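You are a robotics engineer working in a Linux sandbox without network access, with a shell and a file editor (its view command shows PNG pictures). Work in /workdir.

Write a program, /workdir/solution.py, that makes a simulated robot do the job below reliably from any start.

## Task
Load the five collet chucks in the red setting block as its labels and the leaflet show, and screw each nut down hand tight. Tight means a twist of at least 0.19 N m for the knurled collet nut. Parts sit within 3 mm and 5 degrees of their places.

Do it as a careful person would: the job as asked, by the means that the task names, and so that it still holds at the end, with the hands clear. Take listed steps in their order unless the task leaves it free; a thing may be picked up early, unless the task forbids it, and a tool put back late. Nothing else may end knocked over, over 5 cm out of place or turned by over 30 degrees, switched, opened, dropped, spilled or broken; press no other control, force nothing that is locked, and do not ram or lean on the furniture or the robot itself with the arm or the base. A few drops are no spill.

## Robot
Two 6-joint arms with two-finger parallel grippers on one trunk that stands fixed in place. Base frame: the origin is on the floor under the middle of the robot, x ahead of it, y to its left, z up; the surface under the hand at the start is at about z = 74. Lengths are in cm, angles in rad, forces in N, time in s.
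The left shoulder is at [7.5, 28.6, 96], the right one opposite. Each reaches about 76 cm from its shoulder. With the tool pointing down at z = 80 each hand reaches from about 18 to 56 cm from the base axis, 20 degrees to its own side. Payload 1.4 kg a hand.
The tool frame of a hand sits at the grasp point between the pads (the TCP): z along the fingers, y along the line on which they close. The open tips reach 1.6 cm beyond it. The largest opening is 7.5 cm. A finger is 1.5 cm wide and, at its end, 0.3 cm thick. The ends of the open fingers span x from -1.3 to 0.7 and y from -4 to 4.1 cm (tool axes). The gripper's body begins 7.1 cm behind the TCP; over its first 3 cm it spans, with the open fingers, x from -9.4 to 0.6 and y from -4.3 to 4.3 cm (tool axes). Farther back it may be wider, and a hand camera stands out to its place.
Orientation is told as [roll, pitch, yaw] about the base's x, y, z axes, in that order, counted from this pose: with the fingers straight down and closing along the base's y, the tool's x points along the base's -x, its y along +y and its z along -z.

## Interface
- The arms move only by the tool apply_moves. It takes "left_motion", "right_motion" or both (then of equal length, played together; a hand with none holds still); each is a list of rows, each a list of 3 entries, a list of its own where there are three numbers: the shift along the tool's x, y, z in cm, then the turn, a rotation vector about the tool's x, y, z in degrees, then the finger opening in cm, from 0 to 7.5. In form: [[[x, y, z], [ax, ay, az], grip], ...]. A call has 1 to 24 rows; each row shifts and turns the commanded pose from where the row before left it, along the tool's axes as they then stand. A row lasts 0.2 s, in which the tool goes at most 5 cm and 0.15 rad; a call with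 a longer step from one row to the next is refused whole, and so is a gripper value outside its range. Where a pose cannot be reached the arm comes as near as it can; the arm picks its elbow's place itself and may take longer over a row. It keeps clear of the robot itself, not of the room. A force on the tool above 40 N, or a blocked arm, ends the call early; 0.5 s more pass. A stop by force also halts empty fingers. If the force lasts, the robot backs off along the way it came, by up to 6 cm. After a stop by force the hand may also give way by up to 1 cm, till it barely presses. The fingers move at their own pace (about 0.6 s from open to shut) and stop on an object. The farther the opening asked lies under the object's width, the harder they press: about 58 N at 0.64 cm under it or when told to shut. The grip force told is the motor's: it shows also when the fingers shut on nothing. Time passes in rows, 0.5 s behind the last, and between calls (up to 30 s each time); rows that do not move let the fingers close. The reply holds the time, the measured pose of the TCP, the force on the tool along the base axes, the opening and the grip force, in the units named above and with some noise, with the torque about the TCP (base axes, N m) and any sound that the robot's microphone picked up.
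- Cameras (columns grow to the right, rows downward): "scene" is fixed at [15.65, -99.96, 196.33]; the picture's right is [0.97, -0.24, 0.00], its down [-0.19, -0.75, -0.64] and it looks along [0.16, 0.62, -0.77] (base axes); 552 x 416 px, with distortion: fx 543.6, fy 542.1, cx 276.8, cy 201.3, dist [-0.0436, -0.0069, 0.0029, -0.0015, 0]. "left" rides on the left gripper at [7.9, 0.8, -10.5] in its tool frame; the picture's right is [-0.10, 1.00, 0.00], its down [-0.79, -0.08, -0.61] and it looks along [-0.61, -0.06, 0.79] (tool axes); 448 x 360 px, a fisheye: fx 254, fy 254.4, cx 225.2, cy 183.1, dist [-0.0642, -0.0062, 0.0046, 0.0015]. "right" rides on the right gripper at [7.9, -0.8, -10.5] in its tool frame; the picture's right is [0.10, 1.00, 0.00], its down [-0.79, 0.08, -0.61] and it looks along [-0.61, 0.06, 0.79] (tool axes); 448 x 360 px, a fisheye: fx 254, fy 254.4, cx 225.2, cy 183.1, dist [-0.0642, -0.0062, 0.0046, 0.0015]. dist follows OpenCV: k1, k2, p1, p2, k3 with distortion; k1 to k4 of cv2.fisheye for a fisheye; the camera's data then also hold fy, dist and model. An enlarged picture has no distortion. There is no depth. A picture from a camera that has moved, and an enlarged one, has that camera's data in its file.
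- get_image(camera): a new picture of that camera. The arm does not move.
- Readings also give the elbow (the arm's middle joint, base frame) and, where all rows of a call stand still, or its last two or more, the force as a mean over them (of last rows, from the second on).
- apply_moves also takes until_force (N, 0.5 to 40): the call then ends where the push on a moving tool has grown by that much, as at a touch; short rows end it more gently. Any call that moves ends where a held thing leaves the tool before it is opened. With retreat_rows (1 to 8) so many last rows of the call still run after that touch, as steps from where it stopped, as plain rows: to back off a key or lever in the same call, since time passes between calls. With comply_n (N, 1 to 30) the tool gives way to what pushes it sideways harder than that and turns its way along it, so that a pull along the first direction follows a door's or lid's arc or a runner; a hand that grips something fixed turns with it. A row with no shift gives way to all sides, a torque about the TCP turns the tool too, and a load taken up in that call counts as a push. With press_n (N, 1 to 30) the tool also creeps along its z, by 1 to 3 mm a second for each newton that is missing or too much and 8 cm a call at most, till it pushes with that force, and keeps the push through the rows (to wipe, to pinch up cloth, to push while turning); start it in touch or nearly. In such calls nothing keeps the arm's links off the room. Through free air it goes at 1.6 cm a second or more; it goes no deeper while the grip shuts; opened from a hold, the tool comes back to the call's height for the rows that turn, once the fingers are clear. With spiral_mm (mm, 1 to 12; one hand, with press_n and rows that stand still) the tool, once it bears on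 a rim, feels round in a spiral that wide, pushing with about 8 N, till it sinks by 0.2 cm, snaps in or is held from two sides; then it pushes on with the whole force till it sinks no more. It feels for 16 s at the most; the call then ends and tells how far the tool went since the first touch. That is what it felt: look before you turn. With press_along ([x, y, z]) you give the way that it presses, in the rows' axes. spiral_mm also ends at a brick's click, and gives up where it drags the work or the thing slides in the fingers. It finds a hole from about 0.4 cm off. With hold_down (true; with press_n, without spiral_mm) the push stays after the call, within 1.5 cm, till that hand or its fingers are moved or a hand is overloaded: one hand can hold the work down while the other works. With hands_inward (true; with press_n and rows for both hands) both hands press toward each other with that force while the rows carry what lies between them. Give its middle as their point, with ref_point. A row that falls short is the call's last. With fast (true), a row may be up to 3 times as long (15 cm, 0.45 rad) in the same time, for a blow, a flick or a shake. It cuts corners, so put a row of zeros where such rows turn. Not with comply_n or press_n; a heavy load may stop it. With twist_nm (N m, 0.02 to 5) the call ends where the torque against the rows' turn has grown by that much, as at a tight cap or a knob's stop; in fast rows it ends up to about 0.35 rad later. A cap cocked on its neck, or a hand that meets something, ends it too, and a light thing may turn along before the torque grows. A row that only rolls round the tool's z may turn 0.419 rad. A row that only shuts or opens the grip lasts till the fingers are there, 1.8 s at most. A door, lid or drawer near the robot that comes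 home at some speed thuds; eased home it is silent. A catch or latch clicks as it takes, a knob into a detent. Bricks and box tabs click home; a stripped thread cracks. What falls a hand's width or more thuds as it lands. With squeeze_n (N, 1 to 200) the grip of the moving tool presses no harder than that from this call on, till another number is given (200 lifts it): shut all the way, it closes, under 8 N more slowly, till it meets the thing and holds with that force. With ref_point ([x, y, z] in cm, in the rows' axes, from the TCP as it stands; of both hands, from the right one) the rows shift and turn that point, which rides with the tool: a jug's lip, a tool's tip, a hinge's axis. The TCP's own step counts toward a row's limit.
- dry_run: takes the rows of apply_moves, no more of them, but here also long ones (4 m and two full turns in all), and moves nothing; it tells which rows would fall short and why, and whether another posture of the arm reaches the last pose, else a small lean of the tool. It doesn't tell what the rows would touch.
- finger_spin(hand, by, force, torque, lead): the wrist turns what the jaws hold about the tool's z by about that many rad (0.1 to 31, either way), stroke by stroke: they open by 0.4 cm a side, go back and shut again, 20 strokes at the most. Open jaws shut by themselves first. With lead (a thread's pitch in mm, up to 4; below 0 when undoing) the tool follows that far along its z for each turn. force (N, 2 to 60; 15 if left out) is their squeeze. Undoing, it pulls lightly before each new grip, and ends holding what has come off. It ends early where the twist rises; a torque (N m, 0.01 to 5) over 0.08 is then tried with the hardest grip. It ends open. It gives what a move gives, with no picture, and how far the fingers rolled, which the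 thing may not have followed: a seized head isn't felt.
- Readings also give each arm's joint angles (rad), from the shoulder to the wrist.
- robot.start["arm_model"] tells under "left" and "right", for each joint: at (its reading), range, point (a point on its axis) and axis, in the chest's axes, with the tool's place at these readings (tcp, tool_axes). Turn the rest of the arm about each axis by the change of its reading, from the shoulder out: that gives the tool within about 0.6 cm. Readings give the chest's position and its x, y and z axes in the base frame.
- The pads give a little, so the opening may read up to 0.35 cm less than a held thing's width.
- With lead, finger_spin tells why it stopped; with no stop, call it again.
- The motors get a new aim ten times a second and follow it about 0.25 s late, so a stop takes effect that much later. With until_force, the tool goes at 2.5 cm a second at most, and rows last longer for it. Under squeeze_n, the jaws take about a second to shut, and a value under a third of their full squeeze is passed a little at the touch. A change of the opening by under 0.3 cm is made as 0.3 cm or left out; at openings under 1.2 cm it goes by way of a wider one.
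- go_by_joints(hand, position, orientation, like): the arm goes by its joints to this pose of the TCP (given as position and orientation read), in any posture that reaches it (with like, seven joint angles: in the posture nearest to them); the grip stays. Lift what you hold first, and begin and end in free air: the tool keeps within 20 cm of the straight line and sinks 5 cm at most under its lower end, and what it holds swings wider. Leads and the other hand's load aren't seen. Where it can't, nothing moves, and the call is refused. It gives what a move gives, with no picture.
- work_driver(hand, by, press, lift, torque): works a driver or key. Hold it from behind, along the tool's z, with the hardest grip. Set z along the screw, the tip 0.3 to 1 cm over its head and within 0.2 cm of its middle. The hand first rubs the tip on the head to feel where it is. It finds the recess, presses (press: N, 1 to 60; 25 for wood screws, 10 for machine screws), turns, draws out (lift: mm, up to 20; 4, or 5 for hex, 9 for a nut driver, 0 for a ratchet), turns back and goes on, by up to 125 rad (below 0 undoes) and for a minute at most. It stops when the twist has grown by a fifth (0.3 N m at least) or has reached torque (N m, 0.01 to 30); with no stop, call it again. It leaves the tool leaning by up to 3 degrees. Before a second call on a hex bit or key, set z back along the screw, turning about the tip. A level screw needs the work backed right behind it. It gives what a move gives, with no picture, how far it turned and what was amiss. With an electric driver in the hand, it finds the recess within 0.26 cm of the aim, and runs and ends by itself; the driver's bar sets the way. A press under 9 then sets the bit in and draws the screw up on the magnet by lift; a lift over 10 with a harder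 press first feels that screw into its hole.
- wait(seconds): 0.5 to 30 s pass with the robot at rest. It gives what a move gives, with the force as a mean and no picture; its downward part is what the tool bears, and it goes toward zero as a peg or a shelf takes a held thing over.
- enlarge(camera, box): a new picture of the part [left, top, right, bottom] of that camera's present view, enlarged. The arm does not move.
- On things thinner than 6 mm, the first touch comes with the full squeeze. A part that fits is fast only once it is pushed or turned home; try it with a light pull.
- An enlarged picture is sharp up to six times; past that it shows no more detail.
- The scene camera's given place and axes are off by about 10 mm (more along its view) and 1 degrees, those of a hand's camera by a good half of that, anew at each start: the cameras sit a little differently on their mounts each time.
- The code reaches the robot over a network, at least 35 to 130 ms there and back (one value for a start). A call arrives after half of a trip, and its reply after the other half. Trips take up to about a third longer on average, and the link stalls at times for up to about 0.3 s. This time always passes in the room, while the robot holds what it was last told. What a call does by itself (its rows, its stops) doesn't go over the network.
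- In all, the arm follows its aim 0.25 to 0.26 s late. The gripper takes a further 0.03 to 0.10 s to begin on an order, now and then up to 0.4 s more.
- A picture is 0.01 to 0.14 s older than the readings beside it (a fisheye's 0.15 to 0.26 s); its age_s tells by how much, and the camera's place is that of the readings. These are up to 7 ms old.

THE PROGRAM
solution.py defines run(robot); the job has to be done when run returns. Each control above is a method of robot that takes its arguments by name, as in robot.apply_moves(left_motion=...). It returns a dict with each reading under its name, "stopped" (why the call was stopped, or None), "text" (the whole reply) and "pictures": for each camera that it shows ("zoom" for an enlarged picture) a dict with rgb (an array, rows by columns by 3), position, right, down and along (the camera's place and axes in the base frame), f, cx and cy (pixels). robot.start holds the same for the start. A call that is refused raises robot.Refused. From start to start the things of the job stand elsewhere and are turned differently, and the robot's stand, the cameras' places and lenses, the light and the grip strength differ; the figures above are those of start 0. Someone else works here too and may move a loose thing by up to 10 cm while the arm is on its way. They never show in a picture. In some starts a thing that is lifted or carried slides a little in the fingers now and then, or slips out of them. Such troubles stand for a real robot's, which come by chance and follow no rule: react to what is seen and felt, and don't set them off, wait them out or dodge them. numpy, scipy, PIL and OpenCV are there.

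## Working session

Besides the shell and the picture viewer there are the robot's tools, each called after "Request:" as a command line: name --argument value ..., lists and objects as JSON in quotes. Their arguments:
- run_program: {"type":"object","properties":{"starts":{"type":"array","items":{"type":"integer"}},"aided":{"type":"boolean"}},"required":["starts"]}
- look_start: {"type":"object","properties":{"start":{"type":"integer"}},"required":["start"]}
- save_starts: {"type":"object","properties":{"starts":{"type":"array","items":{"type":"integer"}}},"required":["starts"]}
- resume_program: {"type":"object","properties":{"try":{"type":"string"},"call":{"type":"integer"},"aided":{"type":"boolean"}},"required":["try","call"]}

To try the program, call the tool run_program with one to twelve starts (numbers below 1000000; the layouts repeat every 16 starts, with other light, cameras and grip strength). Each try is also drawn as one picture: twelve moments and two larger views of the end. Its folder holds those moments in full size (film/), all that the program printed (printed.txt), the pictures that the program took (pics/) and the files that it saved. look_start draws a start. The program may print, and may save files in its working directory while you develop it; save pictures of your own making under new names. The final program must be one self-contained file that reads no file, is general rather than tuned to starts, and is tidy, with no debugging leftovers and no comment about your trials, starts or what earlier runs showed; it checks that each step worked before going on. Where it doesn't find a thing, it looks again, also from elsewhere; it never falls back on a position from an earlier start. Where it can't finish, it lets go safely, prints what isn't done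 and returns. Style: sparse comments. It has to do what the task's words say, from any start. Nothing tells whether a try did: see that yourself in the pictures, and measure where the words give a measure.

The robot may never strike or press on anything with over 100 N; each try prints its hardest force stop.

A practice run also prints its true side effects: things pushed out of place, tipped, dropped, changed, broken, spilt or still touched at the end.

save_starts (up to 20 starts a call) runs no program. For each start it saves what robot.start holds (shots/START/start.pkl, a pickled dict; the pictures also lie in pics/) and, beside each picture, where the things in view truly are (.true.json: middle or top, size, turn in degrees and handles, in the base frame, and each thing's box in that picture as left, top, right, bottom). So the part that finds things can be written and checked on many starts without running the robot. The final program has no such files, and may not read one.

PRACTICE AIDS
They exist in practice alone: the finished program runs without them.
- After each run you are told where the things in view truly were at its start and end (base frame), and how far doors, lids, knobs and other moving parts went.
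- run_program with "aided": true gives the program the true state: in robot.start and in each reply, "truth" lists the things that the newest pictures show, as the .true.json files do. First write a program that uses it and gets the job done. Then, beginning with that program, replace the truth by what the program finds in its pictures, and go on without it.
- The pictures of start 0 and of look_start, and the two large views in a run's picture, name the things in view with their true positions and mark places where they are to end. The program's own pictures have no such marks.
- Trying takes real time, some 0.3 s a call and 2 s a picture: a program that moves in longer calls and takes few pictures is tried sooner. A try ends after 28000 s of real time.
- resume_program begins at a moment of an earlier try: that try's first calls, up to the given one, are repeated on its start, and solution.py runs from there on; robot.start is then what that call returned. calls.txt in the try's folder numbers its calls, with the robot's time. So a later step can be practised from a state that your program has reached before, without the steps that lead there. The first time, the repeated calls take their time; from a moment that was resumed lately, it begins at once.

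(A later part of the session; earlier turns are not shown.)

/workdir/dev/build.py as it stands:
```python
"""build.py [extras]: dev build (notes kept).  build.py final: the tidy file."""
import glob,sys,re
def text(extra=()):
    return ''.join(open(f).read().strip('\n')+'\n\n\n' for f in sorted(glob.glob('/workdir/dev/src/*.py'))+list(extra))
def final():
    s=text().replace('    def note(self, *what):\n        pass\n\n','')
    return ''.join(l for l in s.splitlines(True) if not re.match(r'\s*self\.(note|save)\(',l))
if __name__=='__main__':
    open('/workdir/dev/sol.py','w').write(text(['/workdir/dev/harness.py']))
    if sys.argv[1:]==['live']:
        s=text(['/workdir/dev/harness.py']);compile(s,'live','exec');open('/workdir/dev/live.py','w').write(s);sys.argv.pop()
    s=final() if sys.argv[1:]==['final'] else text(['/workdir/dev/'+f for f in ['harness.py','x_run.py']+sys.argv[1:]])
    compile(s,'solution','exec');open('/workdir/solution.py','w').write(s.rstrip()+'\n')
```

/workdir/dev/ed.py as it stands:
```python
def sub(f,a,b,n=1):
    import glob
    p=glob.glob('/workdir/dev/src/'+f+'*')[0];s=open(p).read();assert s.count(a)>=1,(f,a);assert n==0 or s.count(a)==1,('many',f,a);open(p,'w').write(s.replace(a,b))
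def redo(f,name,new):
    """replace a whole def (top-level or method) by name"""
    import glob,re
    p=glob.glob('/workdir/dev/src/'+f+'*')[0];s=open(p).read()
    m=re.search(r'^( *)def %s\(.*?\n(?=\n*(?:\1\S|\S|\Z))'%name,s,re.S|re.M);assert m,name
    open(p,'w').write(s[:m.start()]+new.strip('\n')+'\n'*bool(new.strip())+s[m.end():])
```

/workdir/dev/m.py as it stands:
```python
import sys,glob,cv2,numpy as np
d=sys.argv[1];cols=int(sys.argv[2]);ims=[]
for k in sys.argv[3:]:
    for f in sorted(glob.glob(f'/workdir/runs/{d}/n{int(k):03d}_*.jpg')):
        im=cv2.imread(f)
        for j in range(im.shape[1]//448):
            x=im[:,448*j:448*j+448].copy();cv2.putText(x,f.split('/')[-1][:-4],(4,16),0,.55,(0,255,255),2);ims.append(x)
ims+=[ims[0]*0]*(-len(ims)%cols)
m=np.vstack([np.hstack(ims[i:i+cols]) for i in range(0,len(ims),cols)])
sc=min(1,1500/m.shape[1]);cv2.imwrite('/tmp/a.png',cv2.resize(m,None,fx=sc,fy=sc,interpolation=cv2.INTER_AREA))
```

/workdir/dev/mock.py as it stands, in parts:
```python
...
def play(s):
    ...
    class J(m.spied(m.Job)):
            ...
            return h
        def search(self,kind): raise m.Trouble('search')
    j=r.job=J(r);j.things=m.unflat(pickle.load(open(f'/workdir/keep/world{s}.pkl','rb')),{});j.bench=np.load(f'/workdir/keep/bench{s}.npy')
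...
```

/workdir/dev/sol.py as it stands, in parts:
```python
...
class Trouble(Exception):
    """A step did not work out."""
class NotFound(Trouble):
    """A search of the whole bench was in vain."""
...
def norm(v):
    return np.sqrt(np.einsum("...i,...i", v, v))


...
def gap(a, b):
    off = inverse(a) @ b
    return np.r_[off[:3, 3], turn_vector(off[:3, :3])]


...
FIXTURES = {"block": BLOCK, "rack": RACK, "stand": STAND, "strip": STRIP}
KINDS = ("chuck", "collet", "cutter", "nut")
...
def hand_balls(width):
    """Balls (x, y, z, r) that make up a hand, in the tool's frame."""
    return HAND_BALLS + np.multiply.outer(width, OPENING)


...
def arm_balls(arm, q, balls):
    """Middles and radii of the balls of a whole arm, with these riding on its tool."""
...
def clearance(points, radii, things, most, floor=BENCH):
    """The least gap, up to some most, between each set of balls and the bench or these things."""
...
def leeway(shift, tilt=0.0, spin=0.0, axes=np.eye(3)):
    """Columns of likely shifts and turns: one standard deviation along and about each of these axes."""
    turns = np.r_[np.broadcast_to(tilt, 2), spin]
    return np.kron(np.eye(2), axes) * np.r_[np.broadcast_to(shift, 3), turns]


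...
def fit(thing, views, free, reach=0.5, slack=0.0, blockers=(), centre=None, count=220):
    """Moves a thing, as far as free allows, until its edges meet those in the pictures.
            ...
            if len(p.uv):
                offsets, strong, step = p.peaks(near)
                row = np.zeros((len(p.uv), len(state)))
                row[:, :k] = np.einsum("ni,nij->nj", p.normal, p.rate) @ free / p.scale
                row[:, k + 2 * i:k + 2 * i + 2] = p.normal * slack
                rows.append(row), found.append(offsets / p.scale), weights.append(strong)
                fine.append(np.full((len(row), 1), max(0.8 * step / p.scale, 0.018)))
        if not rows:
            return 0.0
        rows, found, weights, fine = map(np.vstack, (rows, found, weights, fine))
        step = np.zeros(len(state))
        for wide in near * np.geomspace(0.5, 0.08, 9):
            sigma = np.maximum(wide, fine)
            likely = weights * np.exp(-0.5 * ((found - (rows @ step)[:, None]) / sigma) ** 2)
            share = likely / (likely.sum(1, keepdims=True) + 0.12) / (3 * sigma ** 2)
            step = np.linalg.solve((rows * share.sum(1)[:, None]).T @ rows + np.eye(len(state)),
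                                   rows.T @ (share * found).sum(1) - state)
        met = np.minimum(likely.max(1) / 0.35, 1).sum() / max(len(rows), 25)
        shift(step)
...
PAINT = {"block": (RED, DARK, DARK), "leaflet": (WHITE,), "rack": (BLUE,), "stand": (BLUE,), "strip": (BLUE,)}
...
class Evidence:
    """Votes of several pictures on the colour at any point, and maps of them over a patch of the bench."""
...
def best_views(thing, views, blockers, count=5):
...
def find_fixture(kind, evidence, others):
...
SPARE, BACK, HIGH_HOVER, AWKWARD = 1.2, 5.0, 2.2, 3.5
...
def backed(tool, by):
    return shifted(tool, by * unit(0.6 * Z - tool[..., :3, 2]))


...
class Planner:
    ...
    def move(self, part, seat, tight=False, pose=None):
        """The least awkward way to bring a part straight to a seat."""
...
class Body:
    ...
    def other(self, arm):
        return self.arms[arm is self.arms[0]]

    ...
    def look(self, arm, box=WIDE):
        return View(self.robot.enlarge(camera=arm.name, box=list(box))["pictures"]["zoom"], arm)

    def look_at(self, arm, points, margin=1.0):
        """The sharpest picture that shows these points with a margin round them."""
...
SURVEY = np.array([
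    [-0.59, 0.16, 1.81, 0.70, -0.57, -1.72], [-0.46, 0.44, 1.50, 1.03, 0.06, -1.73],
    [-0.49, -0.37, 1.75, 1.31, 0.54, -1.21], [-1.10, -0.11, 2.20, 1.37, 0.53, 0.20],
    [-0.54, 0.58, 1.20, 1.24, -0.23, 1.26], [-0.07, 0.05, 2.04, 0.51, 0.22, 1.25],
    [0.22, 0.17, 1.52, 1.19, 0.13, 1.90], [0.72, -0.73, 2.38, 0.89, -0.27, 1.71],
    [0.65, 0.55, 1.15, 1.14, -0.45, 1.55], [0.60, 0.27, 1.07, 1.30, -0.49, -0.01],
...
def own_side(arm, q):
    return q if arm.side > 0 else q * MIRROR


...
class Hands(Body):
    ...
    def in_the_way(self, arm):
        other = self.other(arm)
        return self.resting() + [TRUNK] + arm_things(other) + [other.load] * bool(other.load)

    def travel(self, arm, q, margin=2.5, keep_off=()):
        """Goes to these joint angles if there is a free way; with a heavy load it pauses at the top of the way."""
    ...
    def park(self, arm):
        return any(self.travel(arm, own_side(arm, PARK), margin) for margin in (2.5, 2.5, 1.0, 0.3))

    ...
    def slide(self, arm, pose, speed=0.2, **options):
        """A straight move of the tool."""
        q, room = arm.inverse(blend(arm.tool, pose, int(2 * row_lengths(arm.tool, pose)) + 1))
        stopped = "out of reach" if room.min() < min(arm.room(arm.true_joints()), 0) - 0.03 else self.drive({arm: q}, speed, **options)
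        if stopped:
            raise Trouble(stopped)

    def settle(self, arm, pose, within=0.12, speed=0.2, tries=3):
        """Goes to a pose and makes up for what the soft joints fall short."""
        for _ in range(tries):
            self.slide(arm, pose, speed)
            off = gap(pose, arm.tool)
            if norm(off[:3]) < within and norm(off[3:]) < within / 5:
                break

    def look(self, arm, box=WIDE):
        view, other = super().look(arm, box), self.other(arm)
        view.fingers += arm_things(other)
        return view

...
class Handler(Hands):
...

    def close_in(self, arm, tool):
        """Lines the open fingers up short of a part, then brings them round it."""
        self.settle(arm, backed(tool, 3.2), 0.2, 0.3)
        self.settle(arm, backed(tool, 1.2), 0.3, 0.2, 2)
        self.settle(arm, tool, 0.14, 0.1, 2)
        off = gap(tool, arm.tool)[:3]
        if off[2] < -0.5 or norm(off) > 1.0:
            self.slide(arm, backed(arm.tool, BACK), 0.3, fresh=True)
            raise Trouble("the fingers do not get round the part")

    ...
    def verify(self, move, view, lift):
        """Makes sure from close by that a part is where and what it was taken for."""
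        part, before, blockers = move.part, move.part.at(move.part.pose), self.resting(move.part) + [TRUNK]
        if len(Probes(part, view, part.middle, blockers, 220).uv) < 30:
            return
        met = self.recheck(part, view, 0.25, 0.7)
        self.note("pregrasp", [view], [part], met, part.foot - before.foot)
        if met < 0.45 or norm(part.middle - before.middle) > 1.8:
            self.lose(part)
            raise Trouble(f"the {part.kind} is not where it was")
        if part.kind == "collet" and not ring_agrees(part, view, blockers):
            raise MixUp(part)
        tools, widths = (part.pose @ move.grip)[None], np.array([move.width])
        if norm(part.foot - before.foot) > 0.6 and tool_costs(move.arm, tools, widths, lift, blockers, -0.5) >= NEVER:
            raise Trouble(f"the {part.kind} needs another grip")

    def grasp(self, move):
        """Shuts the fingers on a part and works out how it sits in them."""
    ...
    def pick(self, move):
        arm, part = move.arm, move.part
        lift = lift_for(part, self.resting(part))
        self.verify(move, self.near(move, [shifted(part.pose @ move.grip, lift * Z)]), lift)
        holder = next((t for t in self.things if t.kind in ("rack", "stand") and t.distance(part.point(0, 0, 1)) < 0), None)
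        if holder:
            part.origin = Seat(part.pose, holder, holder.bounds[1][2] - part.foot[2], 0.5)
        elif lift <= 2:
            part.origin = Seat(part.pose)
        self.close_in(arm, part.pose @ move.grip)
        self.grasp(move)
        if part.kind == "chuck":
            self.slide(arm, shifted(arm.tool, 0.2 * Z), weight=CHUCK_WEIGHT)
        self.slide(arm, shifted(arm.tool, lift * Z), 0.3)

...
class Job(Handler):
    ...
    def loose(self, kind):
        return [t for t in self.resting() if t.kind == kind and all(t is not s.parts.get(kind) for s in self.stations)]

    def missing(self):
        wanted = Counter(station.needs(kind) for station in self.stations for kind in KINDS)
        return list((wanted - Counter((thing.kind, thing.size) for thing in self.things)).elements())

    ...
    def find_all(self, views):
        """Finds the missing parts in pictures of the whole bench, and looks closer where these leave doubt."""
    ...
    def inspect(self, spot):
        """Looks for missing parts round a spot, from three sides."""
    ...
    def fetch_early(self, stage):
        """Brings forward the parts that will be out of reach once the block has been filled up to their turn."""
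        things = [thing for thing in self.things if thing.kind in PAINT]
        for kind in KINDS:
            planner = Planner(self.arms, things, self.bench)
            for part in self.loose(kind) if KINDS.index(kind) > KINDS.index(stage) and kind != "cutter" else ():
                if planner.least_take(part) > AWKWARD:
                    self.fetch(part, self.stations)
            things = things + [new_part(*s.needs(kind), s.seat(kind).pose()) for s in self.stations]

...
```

View /tmp/a.png

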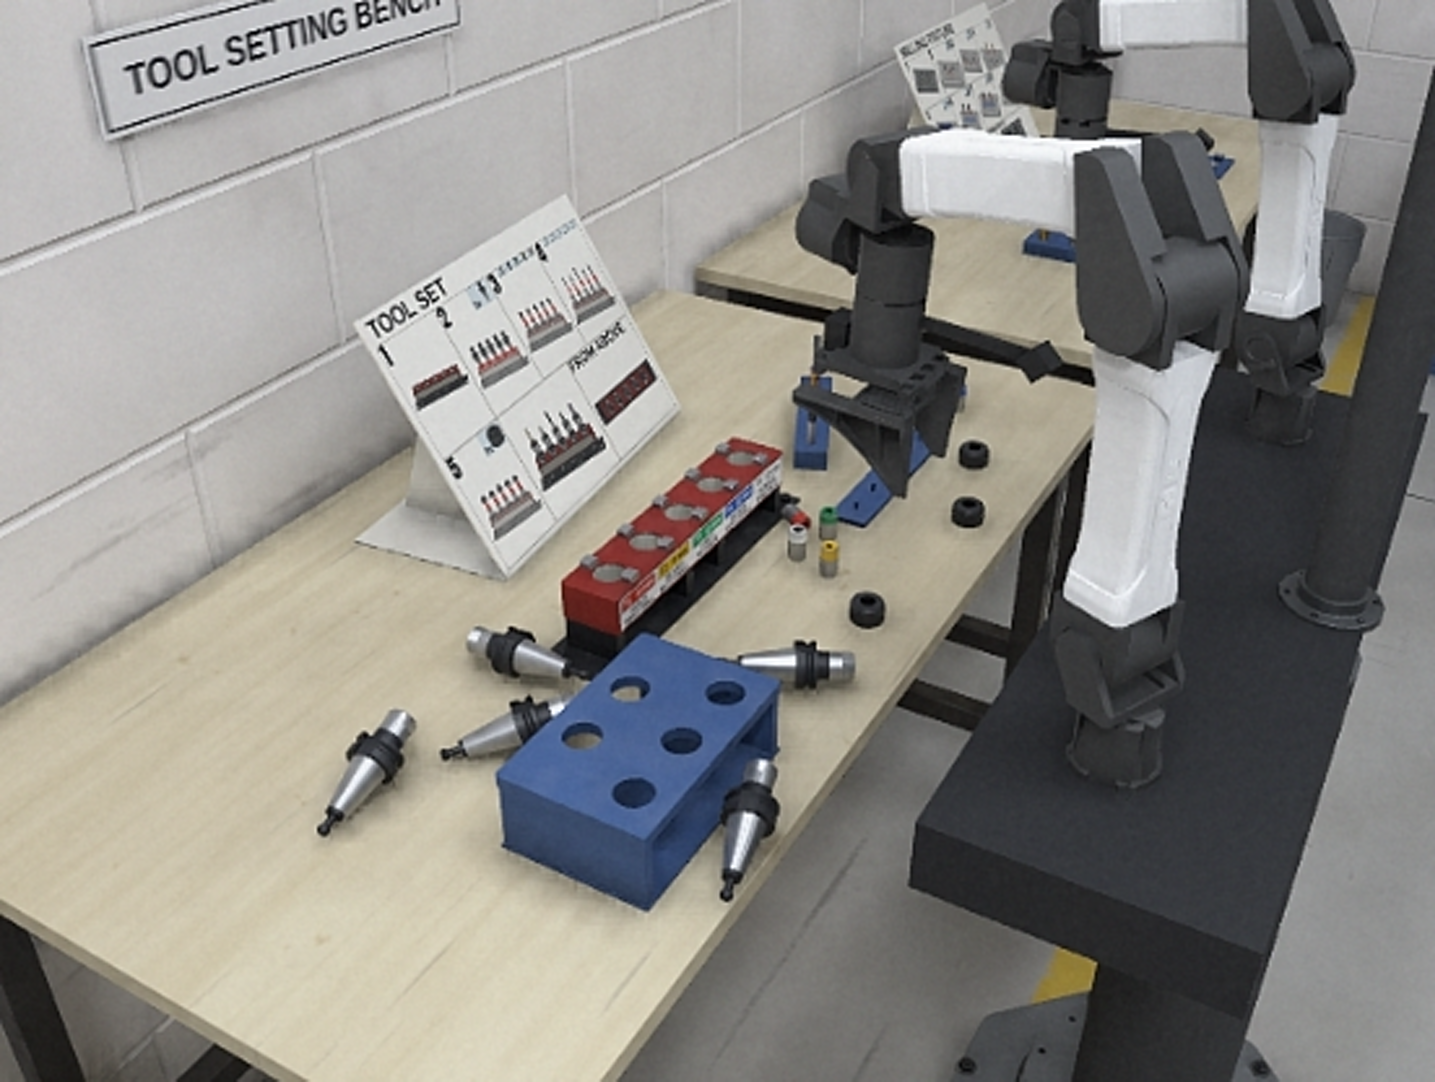

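```bash
cd /workdir/dev; cat > e6.py <<'E'
from ed import *
redo('70','close_in','''
    def line_up(self, arm, tool):
        """Brings the open fingers to just short of a part."""
        if norm(gap(backed(tool, 3.2), arm.tool)[:3]) > 0.25:
            self.settle(arm, backed(tool, 3.2), 0.2, 0.3)

    def close_in(self, arm, tool):
        self.line_up(arm, tool)
        self.settle(arm, backed(tool, 1.2), 0.3, 0.2, 2)
        self.settle(arm, tool, 0.14, 0.1, 2)
        off = gap(tool, arm.tool)[:3]
        if off[2] < -0.5 or norm(off) > 1.0:
            self.slide(arm, backed(arm.tool, BACK), 0.3, fresh=True)
            raise Trouble("the fingers do not get round the part")
''')
sub('70','''        """Makes sure from close by that a part is where and what it was taken for."""''','''        """Makes sure from close by that a part is where and what it was taken for; gives how far it was off."""''')
sub('70','''< 30:
            return
''','''< 30:
            return 0.0
''')
sub('70','''            raise Trouble(f"the {part.kind} needs another grip")
''','''            raise Trouble(f"the {part.kind} needs another grip")
        return norm(part.middle - before.middle)
''')
sub('70','''lift * Z)]), lift)
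        holder =''','''lift * Z)]), lift)
        for _ in range(3):
            self.line_up(arm, part.pose @ move.grip)
            if self.verify(move, self.look_at(arm, part.corners, 1.5), lift) < 0.35:
                break
        holder =''')
redo('80','search','''
    def sweep(self):
        """Looks over the whole bench again."""
        views = []
        for arm in self.arms:
            arm.grip = 7.5
            self.park(self.other(arm))
            for q in own_side(arm, SURVEY):
                if clearance(*arm_balls(arm, q, hand_balls(7.5)), self.in_the_way(arm), 3.0) > 2.0 and self.travel(arm, q):
                    views.append(self.look(arm))
        for old in [thing for thing in self.things[1:] if thing.kind in FIXTURES]:
            others = [thing for thing in self.things if thing.kind in PAINT and thing is not old]
            if fit(old, best_views(old, views, self.things, 8), leeway((0.3, 0.3, 0), 0, 0.01), 0.6, blockers=self.things) < 0.6 * old.rating:
                old.pose = (find_fixture(old.kind, Evidence(views), others) or old).pose
        self.find_all(views)

    def search(self, kind):
        """Looks where parts were last seen, and then everywhere."""
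        while self.hints and self.missing():
            self.inspect(self.hints.pop())
        self.hints = []
        if any(other == kind for other, _ in self.missing()):
            self.sweep()
        if not self.loose(kind):
            raise NotFound(f"a {kind} is not to be found")
''')
sub('80','''        things = [thing for thing in self.things if thing.kind in PAINT]
        for kind in KINDS:''','''        if self.missing() and stage != KINDS[0]:
            self.sweep()
        things = [thing for thing in self.things if thing.kind in PAINT]
        for kind in KINDS:''')
E
python3 e6.py; sed -i "s/        def search(self,kind): raise m.Trouble('search')/        def sweep(self): pass/" mock.py; python3 build.py; timeout 300 python3 mock.py 17 24; python3 - <<'E'
from sol import *
for f in ('021_start59/n001_pregrasp.pkl',):
    print(f)
E
python3 m.py 021_start59 2 1; cp /tmp/a.png /tmp/a1.png;  python3 m.py 021_start56 3 6;python3 -c "
import cv2,numpy as np
a,b=[cv2.imread(f) for f in ('/tmp/a1.png','/tmp/a.png')]
cv2.imwrite('/tmp/a.png',cv2.resize(np.hstack([a[:,:448],b]),None,fx=.8,fy=.8))"
```

```text
All five chucks are loaded and tight.
17 sim 1945 calls 1074 pics 223 cpu 25 moves 24 trouble 0 set()
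Stopped: a nut is not to be found
Not done: nut for 9 mm
24 sim 1786 calls 1030 pics 206 cpu 21 moves 22 trouble 3 {' a nut is not to be found'}
021_start59/n001_pregrasp.pkl
```

View /tmp/a.png

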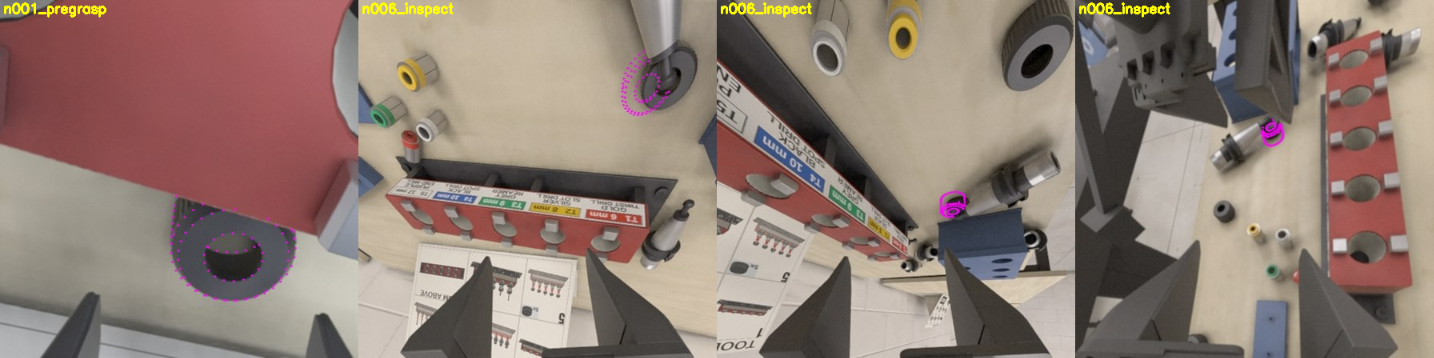

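```bash
cd /workdir; ls; ls dev dev/src; wc -l dev/src/*; ls dev/STOP 2>/dev/null; df -h /workdir | tail -1; free -m
```

```text
dev
keep
pics
runs
shots
solution.py
start0
tools
dev:
__pycache__
build.py
calls.py
e1.py
e2.py
e3.py
e4.py
e5.py
e6.py
ed.py
fitk.py
fitk2.py
g1.py
g2.py
g3.py
g4.py
g5.py
harness.py
kin0.py
linkfit.py
m.py
mock.py
par.sh
pick_survey.py
prep.py
q.py
sfm.py
sol.py
src
st.py
t_cal.py
t_find.py
t_plan.py
top.py
util.py
x_common.py
x_data.py
x_fine.py
x_geo.py
x_phys1.py
x_phys2.py
x_run.py
x_survey.py

dev/src:
00_head.py
10_arm.py
20_view.py
22_shape.py
24_parts.py
26_hand.py
30_calib.py
35_fit.py
40_find.py
44_route.py
45_plan.py
50_body.py
60_survey.py
65_hands.py
70_handle.py
80_job.py
   123 dev/src/00_head.py
   130 dev/src/10_arm.py
    57 dev/src/20_view.py
   147 dev/src/22_shape.py
    56 dev/src/24_parts.py
    74 dev/src/26_hand.py
   192 dev/src/30_calib.py
   114 dev/src/35_fit.py
   428 dev/src/40_find.py
    85 dev/src/44_route.py
   209 dev/src/45_plan.py
    96 dev/src/50_body.py
    17 dev/src/60_survey.py
    90 dev/src/65_hands.py
   271 dev/src/70_handle.py
   326 dev/src/80_job.py
  2415 total
/dev/vda        252G  9.6G   72G  12% /
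               total        used        free      shared  buff/cache   available
Mem:            3984         389        2703          13        1154        3594
Swap:              0           0           0
```

```bash
cd /workdir/dev && python3 build.py && cp -r src /workdir/keep/src_ctx9a; wc -l ../solution.py; timeout 60 python3 -c "
import importlib.util,sys
s=importlib.util.spec_from_file_location('s','/workdir/solution.py');m=importlib.util.module_from_spec(s);s.loader.exec_module(m);print('ok')"; cat harness.py; cat x_run.py
```

```text
2546 ../solution.py
ok
import pickle, time, os, traceback
np.set_printoptions(precision=2, suppress=True, linewidth=220)


class Spy:
    def __init__(self, robot, log):
        self._r, self._log, self.start, self.Refused, self.n = robot, log, robot.start, robot.Refused, 0

    def __getattr__(self, name):
        def call(**kw):
            r = getattr(self._r, name)(**kw)
            self.n += 1
            if name != 'enlarge':
                with open('moves.pkl', 'ab') as f: pickle.dump((self.n, name, kw, {k: v for k, v in r.items() if k not in ('pictures', 'truth')}), f)
            if r.get("stopped"):
                print("  call", self.n, name, {k: v for k, v in kw.items() if "motion" not in k and k not in ("press_along", "ref_point")}, "->", r.get("stopped"), file=self._log, flush=True)
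            if "sound" in r["text"]:
                print("  SOUND", self.n, r["text"][r["text"].index("sound"):][:120].replace("\n", " "), file=self._log, flush=True)
            return r
        return call


def fmt(x):
    if isinstance(x, (float, np.floating)): return "%.2f" % x
    if isinstance(x, Thing): return "%s%s@%s" % (x.kind, x.size or "", x.middle.round(1))
    if isinstance(x, Arm): return x.name
    if isinstance(x, (list, tuple)): return "(" + " ".join(map(fmt, x)) + ")"
    return str(x)


SHAPES = dict(block=BLOCK, rack=RACK, stand=STAND, strip=STRIP, leaflet=LEAFLET, chuck=CHUCK, nut=NUT, **{"collet%d" % z: COLLETS[z] for z in SIZES}, **{"cutter%d" % z: CUTTERS[z] for z in SIZES})
SHAPES.update(fl=FINGERS[1], fr=FINGERS[-1], hand=HAND, **{"link%d" % i: s for i, s in enumerate(LINKS)})


def flat(o, memo):
    """Plain containers only, so that any later version of the code can load it."""
    if id(o) in memo: return memo[id(o)]
    if o is TRUNK or o is CLUTTER: return None
    if isinstance(o, Shape):
        return {"__shape": [k for k, v in SHAPES.items() if v is o][0]}
    if type(o).__name__ in ("Arm", "View", "Thing", "Seat", "Move", "Station"):
        memo[id(o)] = d = {"__cls": type(o).__name__}
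        d["v"] = {k: flat(v, memo) for k, v in vars(o).items()}
        return d
    if isinstance(o, dict): return {"__dict": [(flat(k, memo), flat(v, memo)) for k, v in o.items()]}
    if isinstance(o, (list, tuple, set)): return type(o)(flat(v, memo) for v in o) if not isinstance(o, set) else {"__set": [flat(v, memo) for v in o]}
    return o


def unflat(o, memo):
    if isinstance(o, dict):
        if id(o) in memo: return memo[id(o)]
        if "__shape" in o: return SHAPES[o["__shape"]]
        if "__set" in o: return {unflat(v, memo) for v in o["__set"]}
        if "__dict" in o: return {unflat(k, memo): unflat(v, memo) for k, v in o["__dict"]}
        memo[id(o)] = x = object.__new__(globals()[o["__cls"]])
        vars(x).update({k: unflat(v, memo) for k, v in o["v"].items()})
        return x
    if isinstance(o, (list, tuple)): return type(o)(unflat(v, memo) for v in o)
    return o


def overlay(v, things, blockers=(), sc=1):
    im = (255 * (v.rgb / 255.) ** 0.7).astype(np.uint8)
    if sc != 1: im = cv2.resize(im, None, fx=sc, fy=sc, interpolation=cv2.INTER_CUBIC)
    for t, col in zip(things, itertools.cycle([(255, 0, 255), (0, 255, 0), (0, 200, 255)])):
        if not len(t.shape.rims) + len(t.shape.lines): continue
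        for u in Probes(t, v, t.middle, list(blockers), 130).uv:
            cv2.circle(im, tuple(np.int32((u * sc + (sc - 1) / 2) * 16)), 12, col, -1, cv2.LINE_AA, 4)
    return im


def spied(cls):
    class Dev(cls):
        SKIP = ("robot", "log", "reply", "t0", "evidence", "shot", "c0", "mishaps")

        def __init__(self, robot, resume=None):
            self.log, self.t0, self.shot, self.c0 = open("log.txt", "a"), time.time(), 0, time.process_time()
            if resume is None:
                super().__init__(Spy(robot, self.log))
            else:
                self.robot, self.reply, self.mishaps = Spy(robot, self.log), robot.start, (Trouble, robot.Refused, ValueError, cv2.error)
                n, state = pickle.load(open(resume, "rb"))
                vars(self).update(unflat(state, {}))
                self.robot.n = n
                self.take(robot.wait(seconds=0.5)); self.robot.n += 1

        def note(self, tag, views=(), things=(), *what):
            name = ""
            if len(views):
                self.shot += 1
                name = "n%03d_%s" % (self.shot, tag)
                ims = [overlay(v, things, getattr(self, "things", [])) for v in views]
                cv2.imwrite(name + ".jpg", np.hstack(ims)[..., ::-1], [cv2.IMWRITE_JPEG_QUALITY, 88])
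                pickle.dump(flat((list(views), list(things), list(self.things)), {}), open(name + ".pkl", "wb"))
            print("[%d t%.0f r%.0f c%.0f]" % (self.robot.n, self.reply["clock"], time.time() - self.t0, time.process_time() - self.c0), name or tag, *map(fmt, what), file=self.log, flush=True)

        def save(self, tag=""):
            pickle.dump((self.robot.n, flat({k: v for k, v in vars(self).items() if k not in self.SKIP}, {})), open("state%04d.pkl" % self.robot.n, "wb"))
            self.note("SAVED " + tag)

        def feel(self, arm):
            return np.array(self.reply.get(arm.name + "_mean force", self.reply[arm.name + "_ft_force"])), np.array(self.reply[arm.name + "_torque"])
    return Dev
class Leave(BaseException):
    pass


def run(robot):
    job = spied(Job)(robot, RESUME(robot) if "RESUME" in globals() else None)
    save = job.save
    def check(tag=""):
        save(tag)
        if os.path.exists("/workdir/dev/STOP") or os.path.exists("STOP") or job.reply["clock"] > LIMIT: raise Leave
    job.save = check
    job.SKIP = job.SKIP + ("save", "SKIP")
    try:
        job.work()
    except Leave:
        print("left")
    except Exception:
        traceback.print_exc(file=job.log); job.log.flush(); print(traceback.format_exc()[-400:])
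    import resource
    job.note("END", [], [], resource.getrusage(0).ru_maxrss // 1024, "MB")


LIMIT = 3300
```

```bash
cd /workdir/dev && cat src/80_job.py
```

```text
# ---------------------------------------------------------------- the job

CLUTTER = Thing("clutter", Shape(boxes=[span((15, 90), 80, (BENCH, BENCH + 4))]), frame())
PITCH, NUT_TRAVEL, NUT_TURN = 0.15, 0.62, 26.0


class Station:
    """A pocket of the block, and the parts that are in it."""

    def __init__(self, block, pocket, size):
        self.block, self.size, self.parts, self.done, self.turned = block, size, {}, set(), 0.0
        self.base = block.pose @ frame(pos=np.r_[pocket, 0.75])

    def needs(self, kind):
        return kind, self.size * (kind in ("collet", "cutter"))

    def seat(self, kind):
        holder, height, mouth, drop = {"chuck": (None, 0, 6.9, 0.85), "collet": ("chuck", 10.25, 2.28, 1.2),
                                       "cutter": ("collet", 10.25, 3.66, 0.8),
                                       "nut": ("chuck", 12.35, CUTTERS[self.size].length - 2.1, 0)}[kind]
        return Seat(shifted(self.base, height * Z), self.parts.get(holder, self.block), mouth, drop)


class Job(Handler):
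    def __init__(self, robot):
        super().__init__(robot)
        self.stations, self.mishaps = [], (Trouble, robot.Refused, ValueError, cv2.error)

    def loose(self, kind):
        return [t for t in self.resting() if t.kind == kind and all(t is not s.parts.get(kind) for s in self.stations)]

    def missing(self):
        wanted = Counter(station.needs(kind) for station in self.stations for kind in KINDS)
        return list((wanted - Counter((thing.kind, thing.size) for thing in self.things)).elements())

    def survey(self, poses):
        """Pictures of the whole bench from both hands, taken from high above it."""
        views = []
        for pair in zip(poses, poses[::-1]):
            for arm in self.arms:
                arm.assume_free()
            self.drive({arm: [own_side(arm, q)] for arm, q in zip(self.arms, pair)})
            views += [Body.look(self, arm) for arm in self.arms]
        return views

    def get_bearings(self):
        """Looks over the bench, and again from other places if the block is not made out."""
        right = self.arms[1]
        self.drive({right: [own_side(right, PARK)]})
        for poses in (SURVEY, SURVEY[::-1] + [0, -0.08, 0, 0.08, 0.1, 0], SURVEY + [0, -0.08, 0, 0.08, -0.1, 0]):
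            views = self.survey(poses)
            with contextlib.suppress(*self.mishaps):
                self.make_out(views)
                self.find_all(views)
            if self.stations:
                return
        raise Trouble("the setting block cannot be made out")

    def make_out(self, views):
        """Learns the arms' errors and finds the fixtures and the block's labels."""
        tracks, tips, cloud = calibrate(views, self.arms)
        self.things = find_fixtures(Evidence(views), cloud)
        level(views, self.arms, tracks, tips, [thing for thing in self.things if thing.kind in FIXTURES])
        evidence, block = Evidence(views), self.things[0]
        self.bench = bench_outline(evidence)
        self.stations = [Station(block, pocket, size) for pocket, size in zip(POCKETS, read_labels(evidence, block))]

    def find_all(self, views):
        """Finds the missing parts in pictures of the whole bench, and looks closer where these leave doubt."""
        evidence = Evidence(views, self.resting(), self.bench)
        sure, doubtful = find_parts(evidence, self.missing())
        self.things += sure
        self.note("found", [], [], sure, "doubtful", doubtful, "missing", self.missing())
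        spots = [thing.middle for thing in doubtful[:2]] + leftovers(evidence) if self.missing() else []
        seen = []
        for spot in spots:
            if self.missing() and len(seen) < 8 and all(norm(spot - other) > 7 for other in seen):
                seen.append(spot)
                self.inspect(spot)

    def inspect(self, spot):
        """Looks for missing parts round a spot, from three sides."""
        views, arms = [], sorted(self.arms, key=lambda arm: -arm.side * spot[1])
        for arm in [arms[0], arms[0], arms[int(abs(spot[1]) < 20)], arms[0]]:
            arm.grip = 7.5
            if len(views) < 3 and self.watch(arm, ring(spot, 3, [1.5]), [view.eye for view in views], [CLUTTER], steep=1.1, far=25):
                views.append(self.look(arm))
        sure, doubtful = find_parts(Evidence(views, self.resting(), self.bench, spot[:2], 18), self.missing())
        self.things += sure
        self.note("inspect", views, sure + doubtful, spot, sure, [t.rating for t in sure], doubtful, [t.rating for t in doubtful])

    def sweep(self):
        """Looks over the whole bench again."""
        views = []
        for arm in self.arms:
            arm.grip = 7.5
            self.park(self.other(arm))
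            for q in own_side(arm, SURVEY):
                if clearance(*arm_balls(arm, q, hand_balls(7.5)), self.in_the_way(arm), 3.0) > 2.0 and self.travel(arm, q):
                    views.append(self.look(arm))
        for old in [thing for thing in self.things[1:] if thing.kind in FIXTURES]:
            others = [thing for thing in self.things if thing.kind in PAINT and thing is not old]
            if fit(old, best_views(old, views, self.things, 8), leeway((0.3, 0.3, 0), 0, 0.01), 0.6, blockers=self.things) < 0.6 * old.rating:
                old.pose = (find_fixture(old.kind, Evidence(views), others) or old).pose
        self.find_all(views)

    def search(self, kind):
        """Looks where parts were last seen, and then everywhere."""
        while self.hints and self.missing():
            self.inspect(self.hints.pop())
        self.hints = []
        if any(other == kind for other, _ in self.missing()):
            self.sweep()
        if not self.loose(kind):
            raise NotFound(f"a {kind} is not to be found")

    def deliver(self, arm, seat, station=None):
        part = arm.load
        self.put(arm, seat, station.parts["cutter"] if station and part.kind == "nut" else None)
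        if station:
            station.parts[part.kind] = part
        elif self.recheck(part, self.look_at(arm, part.corners, 2.0), 0.4, 1.0) < 0.5:
            self.lose(part)

    def transfer(self, move, station=None):
        self.note("MOVE", [], [], move.part, move.arm, move.cost, "to", station and station.size, move.seat.place[:3, 3], move.grip[2, 3], np.degrees(np.arccos(-move.grip[2, 2])))
        self.pick(move)
        self.deliver(move.arm, move.seat, station)

    def fetch(self, part, stations):
        """Brings a part from an awkward place to a better one, if there is a way."""
        planner, seats = self.planner(), [s.seat(part.kind) for s in stations if s.needs(part.kind)[1] == part.size]
        move = planner.relay(part, seats) or planner.relay(part, seats, True)
        if move:
            self.transfer(move)
        return bool(move)

    def fetch_early(self, stage):
        """Brings forward the parts that will be out of reach once the block has been filled up to their turn."""
        if self.missing() and stage != KINDS[0]:
            self.sweep()
        things = [thing for thing in self.things if thing.kind in PAINT]
        for kind in KINDS:
            planner = Planner(self.arms, things, self.bench)
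            for part in self.loose(kind) if KINDS.index(kind) > KINDS.index(stage) and kind != "cutter" else ():
                if planner.least_take(part) > AWKWARD:
                    self.fetch(part, self.stations)
            things = things + [new_part(*s.needs(kind), s.seat(kind).pose()) for s in self.stations]

    def place_next(self, kind, stations):
        """Puts the handiest part of this kind in, or moves it to a better place first."""
        planner, parts = self.planner(), self.loose(kind)
        if not parts or self.hints:
            return self.search(kind)
        moves = {(part, station): planner.move(part, station.seat(kind))
                 for part in parts for station in stations if station.needs(kind)[1] == part.size}
        table = [[min(moves[part, station].cost, 12) if (part, station) in moves else NEVER for station in stations] for part in parts]
        pairs = sorted(((parts[i], stations[j]) for i, j in zip(*linear_sum_assignment(table))), key=lambda pair: moves[pair].cost)
        options = [(moves[pairs[0]], pairs[0][1])]
        for tight, (part, station) in itertools.product((False, True), pairs):
            if min(move.cost for move, _ in options) > (3 * AWKWARD if tight or len(options) > 1 else AWKWARD + 2 * self.whim):
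                relay = planner.relay(part, [s.seat(kind) for s in stations if (part, s) in moves][:3], tight)
                options += [(relay, None)] * bool(relay)
                options += [(planner.move(part, station.seat(kind), True), station)] if tight and kind in ("chuck", "cutter") else []
        move, station = min(options, key=lambda option: option[0].cost)
        if move.cost < NEVER:
            return self.transfer(move, station)
        part = pairs[0][0]
        neighbours = [t for other in KINDS for t in self.loose(other) if t is not part and norm(t.middle - part.middle) < 14]
        if not any(self.fetch(t, self.stations) for t in sorted(neighbours, key=lambda t: part.distance(t.middle)) if t.kind != "cutter"):
            raise Trouble(f"no hand can take the {kind}")

    def gone(self, station, part):
        del station.parts[part.kind]
        self.lose(part)
        return Trouble(f"the {part.kind} is not in its seat")

    def engage(self, station):
        """Presses on a chuck and turns it until its slots drop over the keys."""
        chuck, seat = station.parts["chuck"], station.seat("chuck")
        for _ in range(7):
            height = self.locate(chuck, seat, (0, seat.drop))
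            if height is None:
                raise self.gone(station, chuck)
            chuck.pose = seat.pose(seat.drop * (height > 0.35))
            if height <= 0.35:
                return
            arm, foot, stroke = self.surround(chuck, -2.9, chuck)
            width, arm.lever = arm.grip, carry(inverse(arm.tool), [foot])[0]
            self.set_grip(arm, 0, squeeze_n=40)
            self.slide(arm, arm.tool, weight=-8.0)
            if self.twist(arm, foot, stroke, 0.3)[1]:
                self.slide(arm, swung(arm.tool, about(Z, 0.04), foot))
            self.let_go(arm, width)
        raise Trouble("the chuck does not drop over the keys")

    def tighten(self, station):
        """Screws a nut down, slowly towards the end, until the torque stops two strokes in a row."""
        nut, seat = station.parts["nut"], station.seat("nut")
        height = self.locate(nut, seat, (0, -0.3, -NUT_TRAVEL, 0.3))
        if height is None:
            station.turned = 0.0
            raise self.gone(station, nut)
        nut.pose = seat.pose(max(min(height, 0) - 0.1, -NUT_TRAVEL))
        arm, foot, longest = self.surround(nut, -2.05, seat.holder)
        start, width, stops = arm.tool, arm.grip, 0
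        limit = max(station.turned, NUT_TURN) + 12
        while stops < 2 and station.turned < limit:
            loose = 0 if stops else NUT_TURN - 2.5 - station.turned
            stroke, speed = max(longest, -max(loose, 0.88)), 0.7 if loose > 0.88 else 0.3
            self.set_grip(arm, 0, squeeze_n=32 if station.turned < NUT_TURN + 5 else 200)
            before, station.turned = station.turned, station.turned - stroke
            turned, stopped = self.twist(arm, foot, stroke, speed, -0.1 * stroke)
            stops, station.turned = (stops + 1 if turned > -0.7 else 1) * stopped, before - turned
            self.set_grip(arm, width)
            if stops < 2:
                sunk = max(PITCH * turned / (2 * np.pi), seat.place[2, 3] - NUT_TRAVEL - nut.foot[2])
                start, nut.pose = shifted(start, sunk * Z), shifted(nut.pose, sunk * Z)
                way = [swung(start, about(Z, t * turned), foot) for t in np.linspace(1, 0, 12)[1:]]
                self.drive({arm: arm.inverse(np.array(way))[0]}, fresh=True)
        self.let_go(arm, width)
        height, full = self.locate(nut, seat, (0, -0.3, -NUT_TRAVEL)), station.turned > NUT_TURN - 4
        self.note("tightened", [], [], stops, station.turned / 2 / np.pi, height)
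        if stops < 2 or height is None or height > (-0.25 if full else -0.42) or not (full or self.whim):
            raise Trouble("the nut is not down tight")

    def finish(self, kind, station):
        """Brings a part that has been put in home, and checks it."""
        part, seat = station.parts[kind], station.seat(kind)
        if kind == "chuck":
            self.engage(station)
        elif kind == "nut":
            self.tighten(station)
        else:
            height = self.locate(part, seat, (0, seat.drop, 2))
            if height is None:
                raise self.gone(station, part)
            if height > 0.3:
                del station.parts[kind]
                raise Trouble(f"the {kind} is not home")
            part.pose = seat.pose()
        station.done.add(kind)

    def set_aside(self, arm):
        """Puts the held part where its grip allows: a chuck in any free pocket, else back in its holder or on the bench."""
        part = arm.load
        options = [(0, seat, None) for seat in self.planner().rests(part, 30)]
        options += [(-5 if part.origin.holder else 3, part.origin, None)] if part.origin else []
        if part.kind == "chuck" and not self.whim:
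            options += [(-9, station.seat("chuck"), station) for station in self.stations if "chuck" not in station.parts]
        if not options:
            raise Trouble(f"there is no room for the {part.kind}")
        _, seat, station = min(options, key=lambda o: o[0] + self.way_in(arm, o[1])[0] + 3 * self.whim * RNG.random())
        self.note("ASIDE", [], [], part, station and station.size, seat.place[:3, 3], self.way_in(arm, seat)[0])
        self.deliver(arm, seat, station)

    def recover(self):
        """Frees both hands after a step has failed."""
        self.wait()
        for arm in self.arms:
            arm.assume_free()
            if arm.load and abs(arm.load.distance(arm.tool[:3, 3] + arm.width / 2 * arm.tool[:3, 1])) < 2 and arm.width > 0.35:
                balls = part_balls(arm.load, arm.load.pose)
                if clearance(balls[:, :3], balls[:, 3], self.resting(), 1.0) < 0.5:
                    with contextlib.suppress(Trouble):
                        self.slide(arm, shifted(arm.tool, lift_for(arm.load, self.resting()) * Z), 0.3)
                self.set_aside(arm)
            elif arm.grip == 0:
                if arm.load:
                    self.lose(arm.load)
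                arm.load = None
                self.let_go(arm, max(arm.width, 1.0) + SPARE)

    def load(self, kind):
        """Does one step of the leaflet at all five pockets."""
        failures, early = 0, True
        for _ in range(60):
            stations = [station for station in self.stations if kind not in station.done]
            if not stations:
                return
            try:
                if any(arm.load or arm.grip == 0 for arm in self.arms):
                    self.recover()
                begun = [station for station in stations if kind in station.parts]
                if begun:
                    self.finish(kind, begun[0])
                    failures = self.whim = 0
                elif early:
                    self.fetch_early(kind)
                    early = False
                else:
                    self.place_next(kind, stations)
            except self.mishaps as trouble:
                self.note("TROUBLE", [], [], trouble)
                for part in self.loose(trouble.kind) if isinstance(trouble, MixUp) else ():
                    self.lose(part)
                failures += 3 if isinstance(trouble, NotFound) else 1
                self.whim, early = 0.5 * (failures - 1), early and failures < 3
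                if failures > 8:
                    raise Trouble(trouble) from None
            self.save()
        raise Trouble(f"the {kind}s cannot all be put in")

    def wind_up(self):
        """Puts down what is still held, and takes the hands away from the work."""
        for step in (self.recover, self.recover, *(functools.partial(self.park, arm) for arm in self.arms)):
            try:
                step()
            except self.mishaps as trouble:
                print("While clearing the hands:", trouble)

    def work(self):
        try:
            if not self.stations:
                self.get_bearings()
            for kind in KINDS:
                self.load(kind)
        except self.mishaps as trouble:
            print("Stopped:", trouble)
        self.wind_up()
        undone = [f"{kind} for {station.size} mm" for kind in KINDS for station in self.stations if kind not in station.done]
        print("Not done: " + (", ".join(undone) or "the whole job") if undone or not self.stations else "All five chucks are loaded and tight.")


def run(robot):
    Job(robot).work()
```

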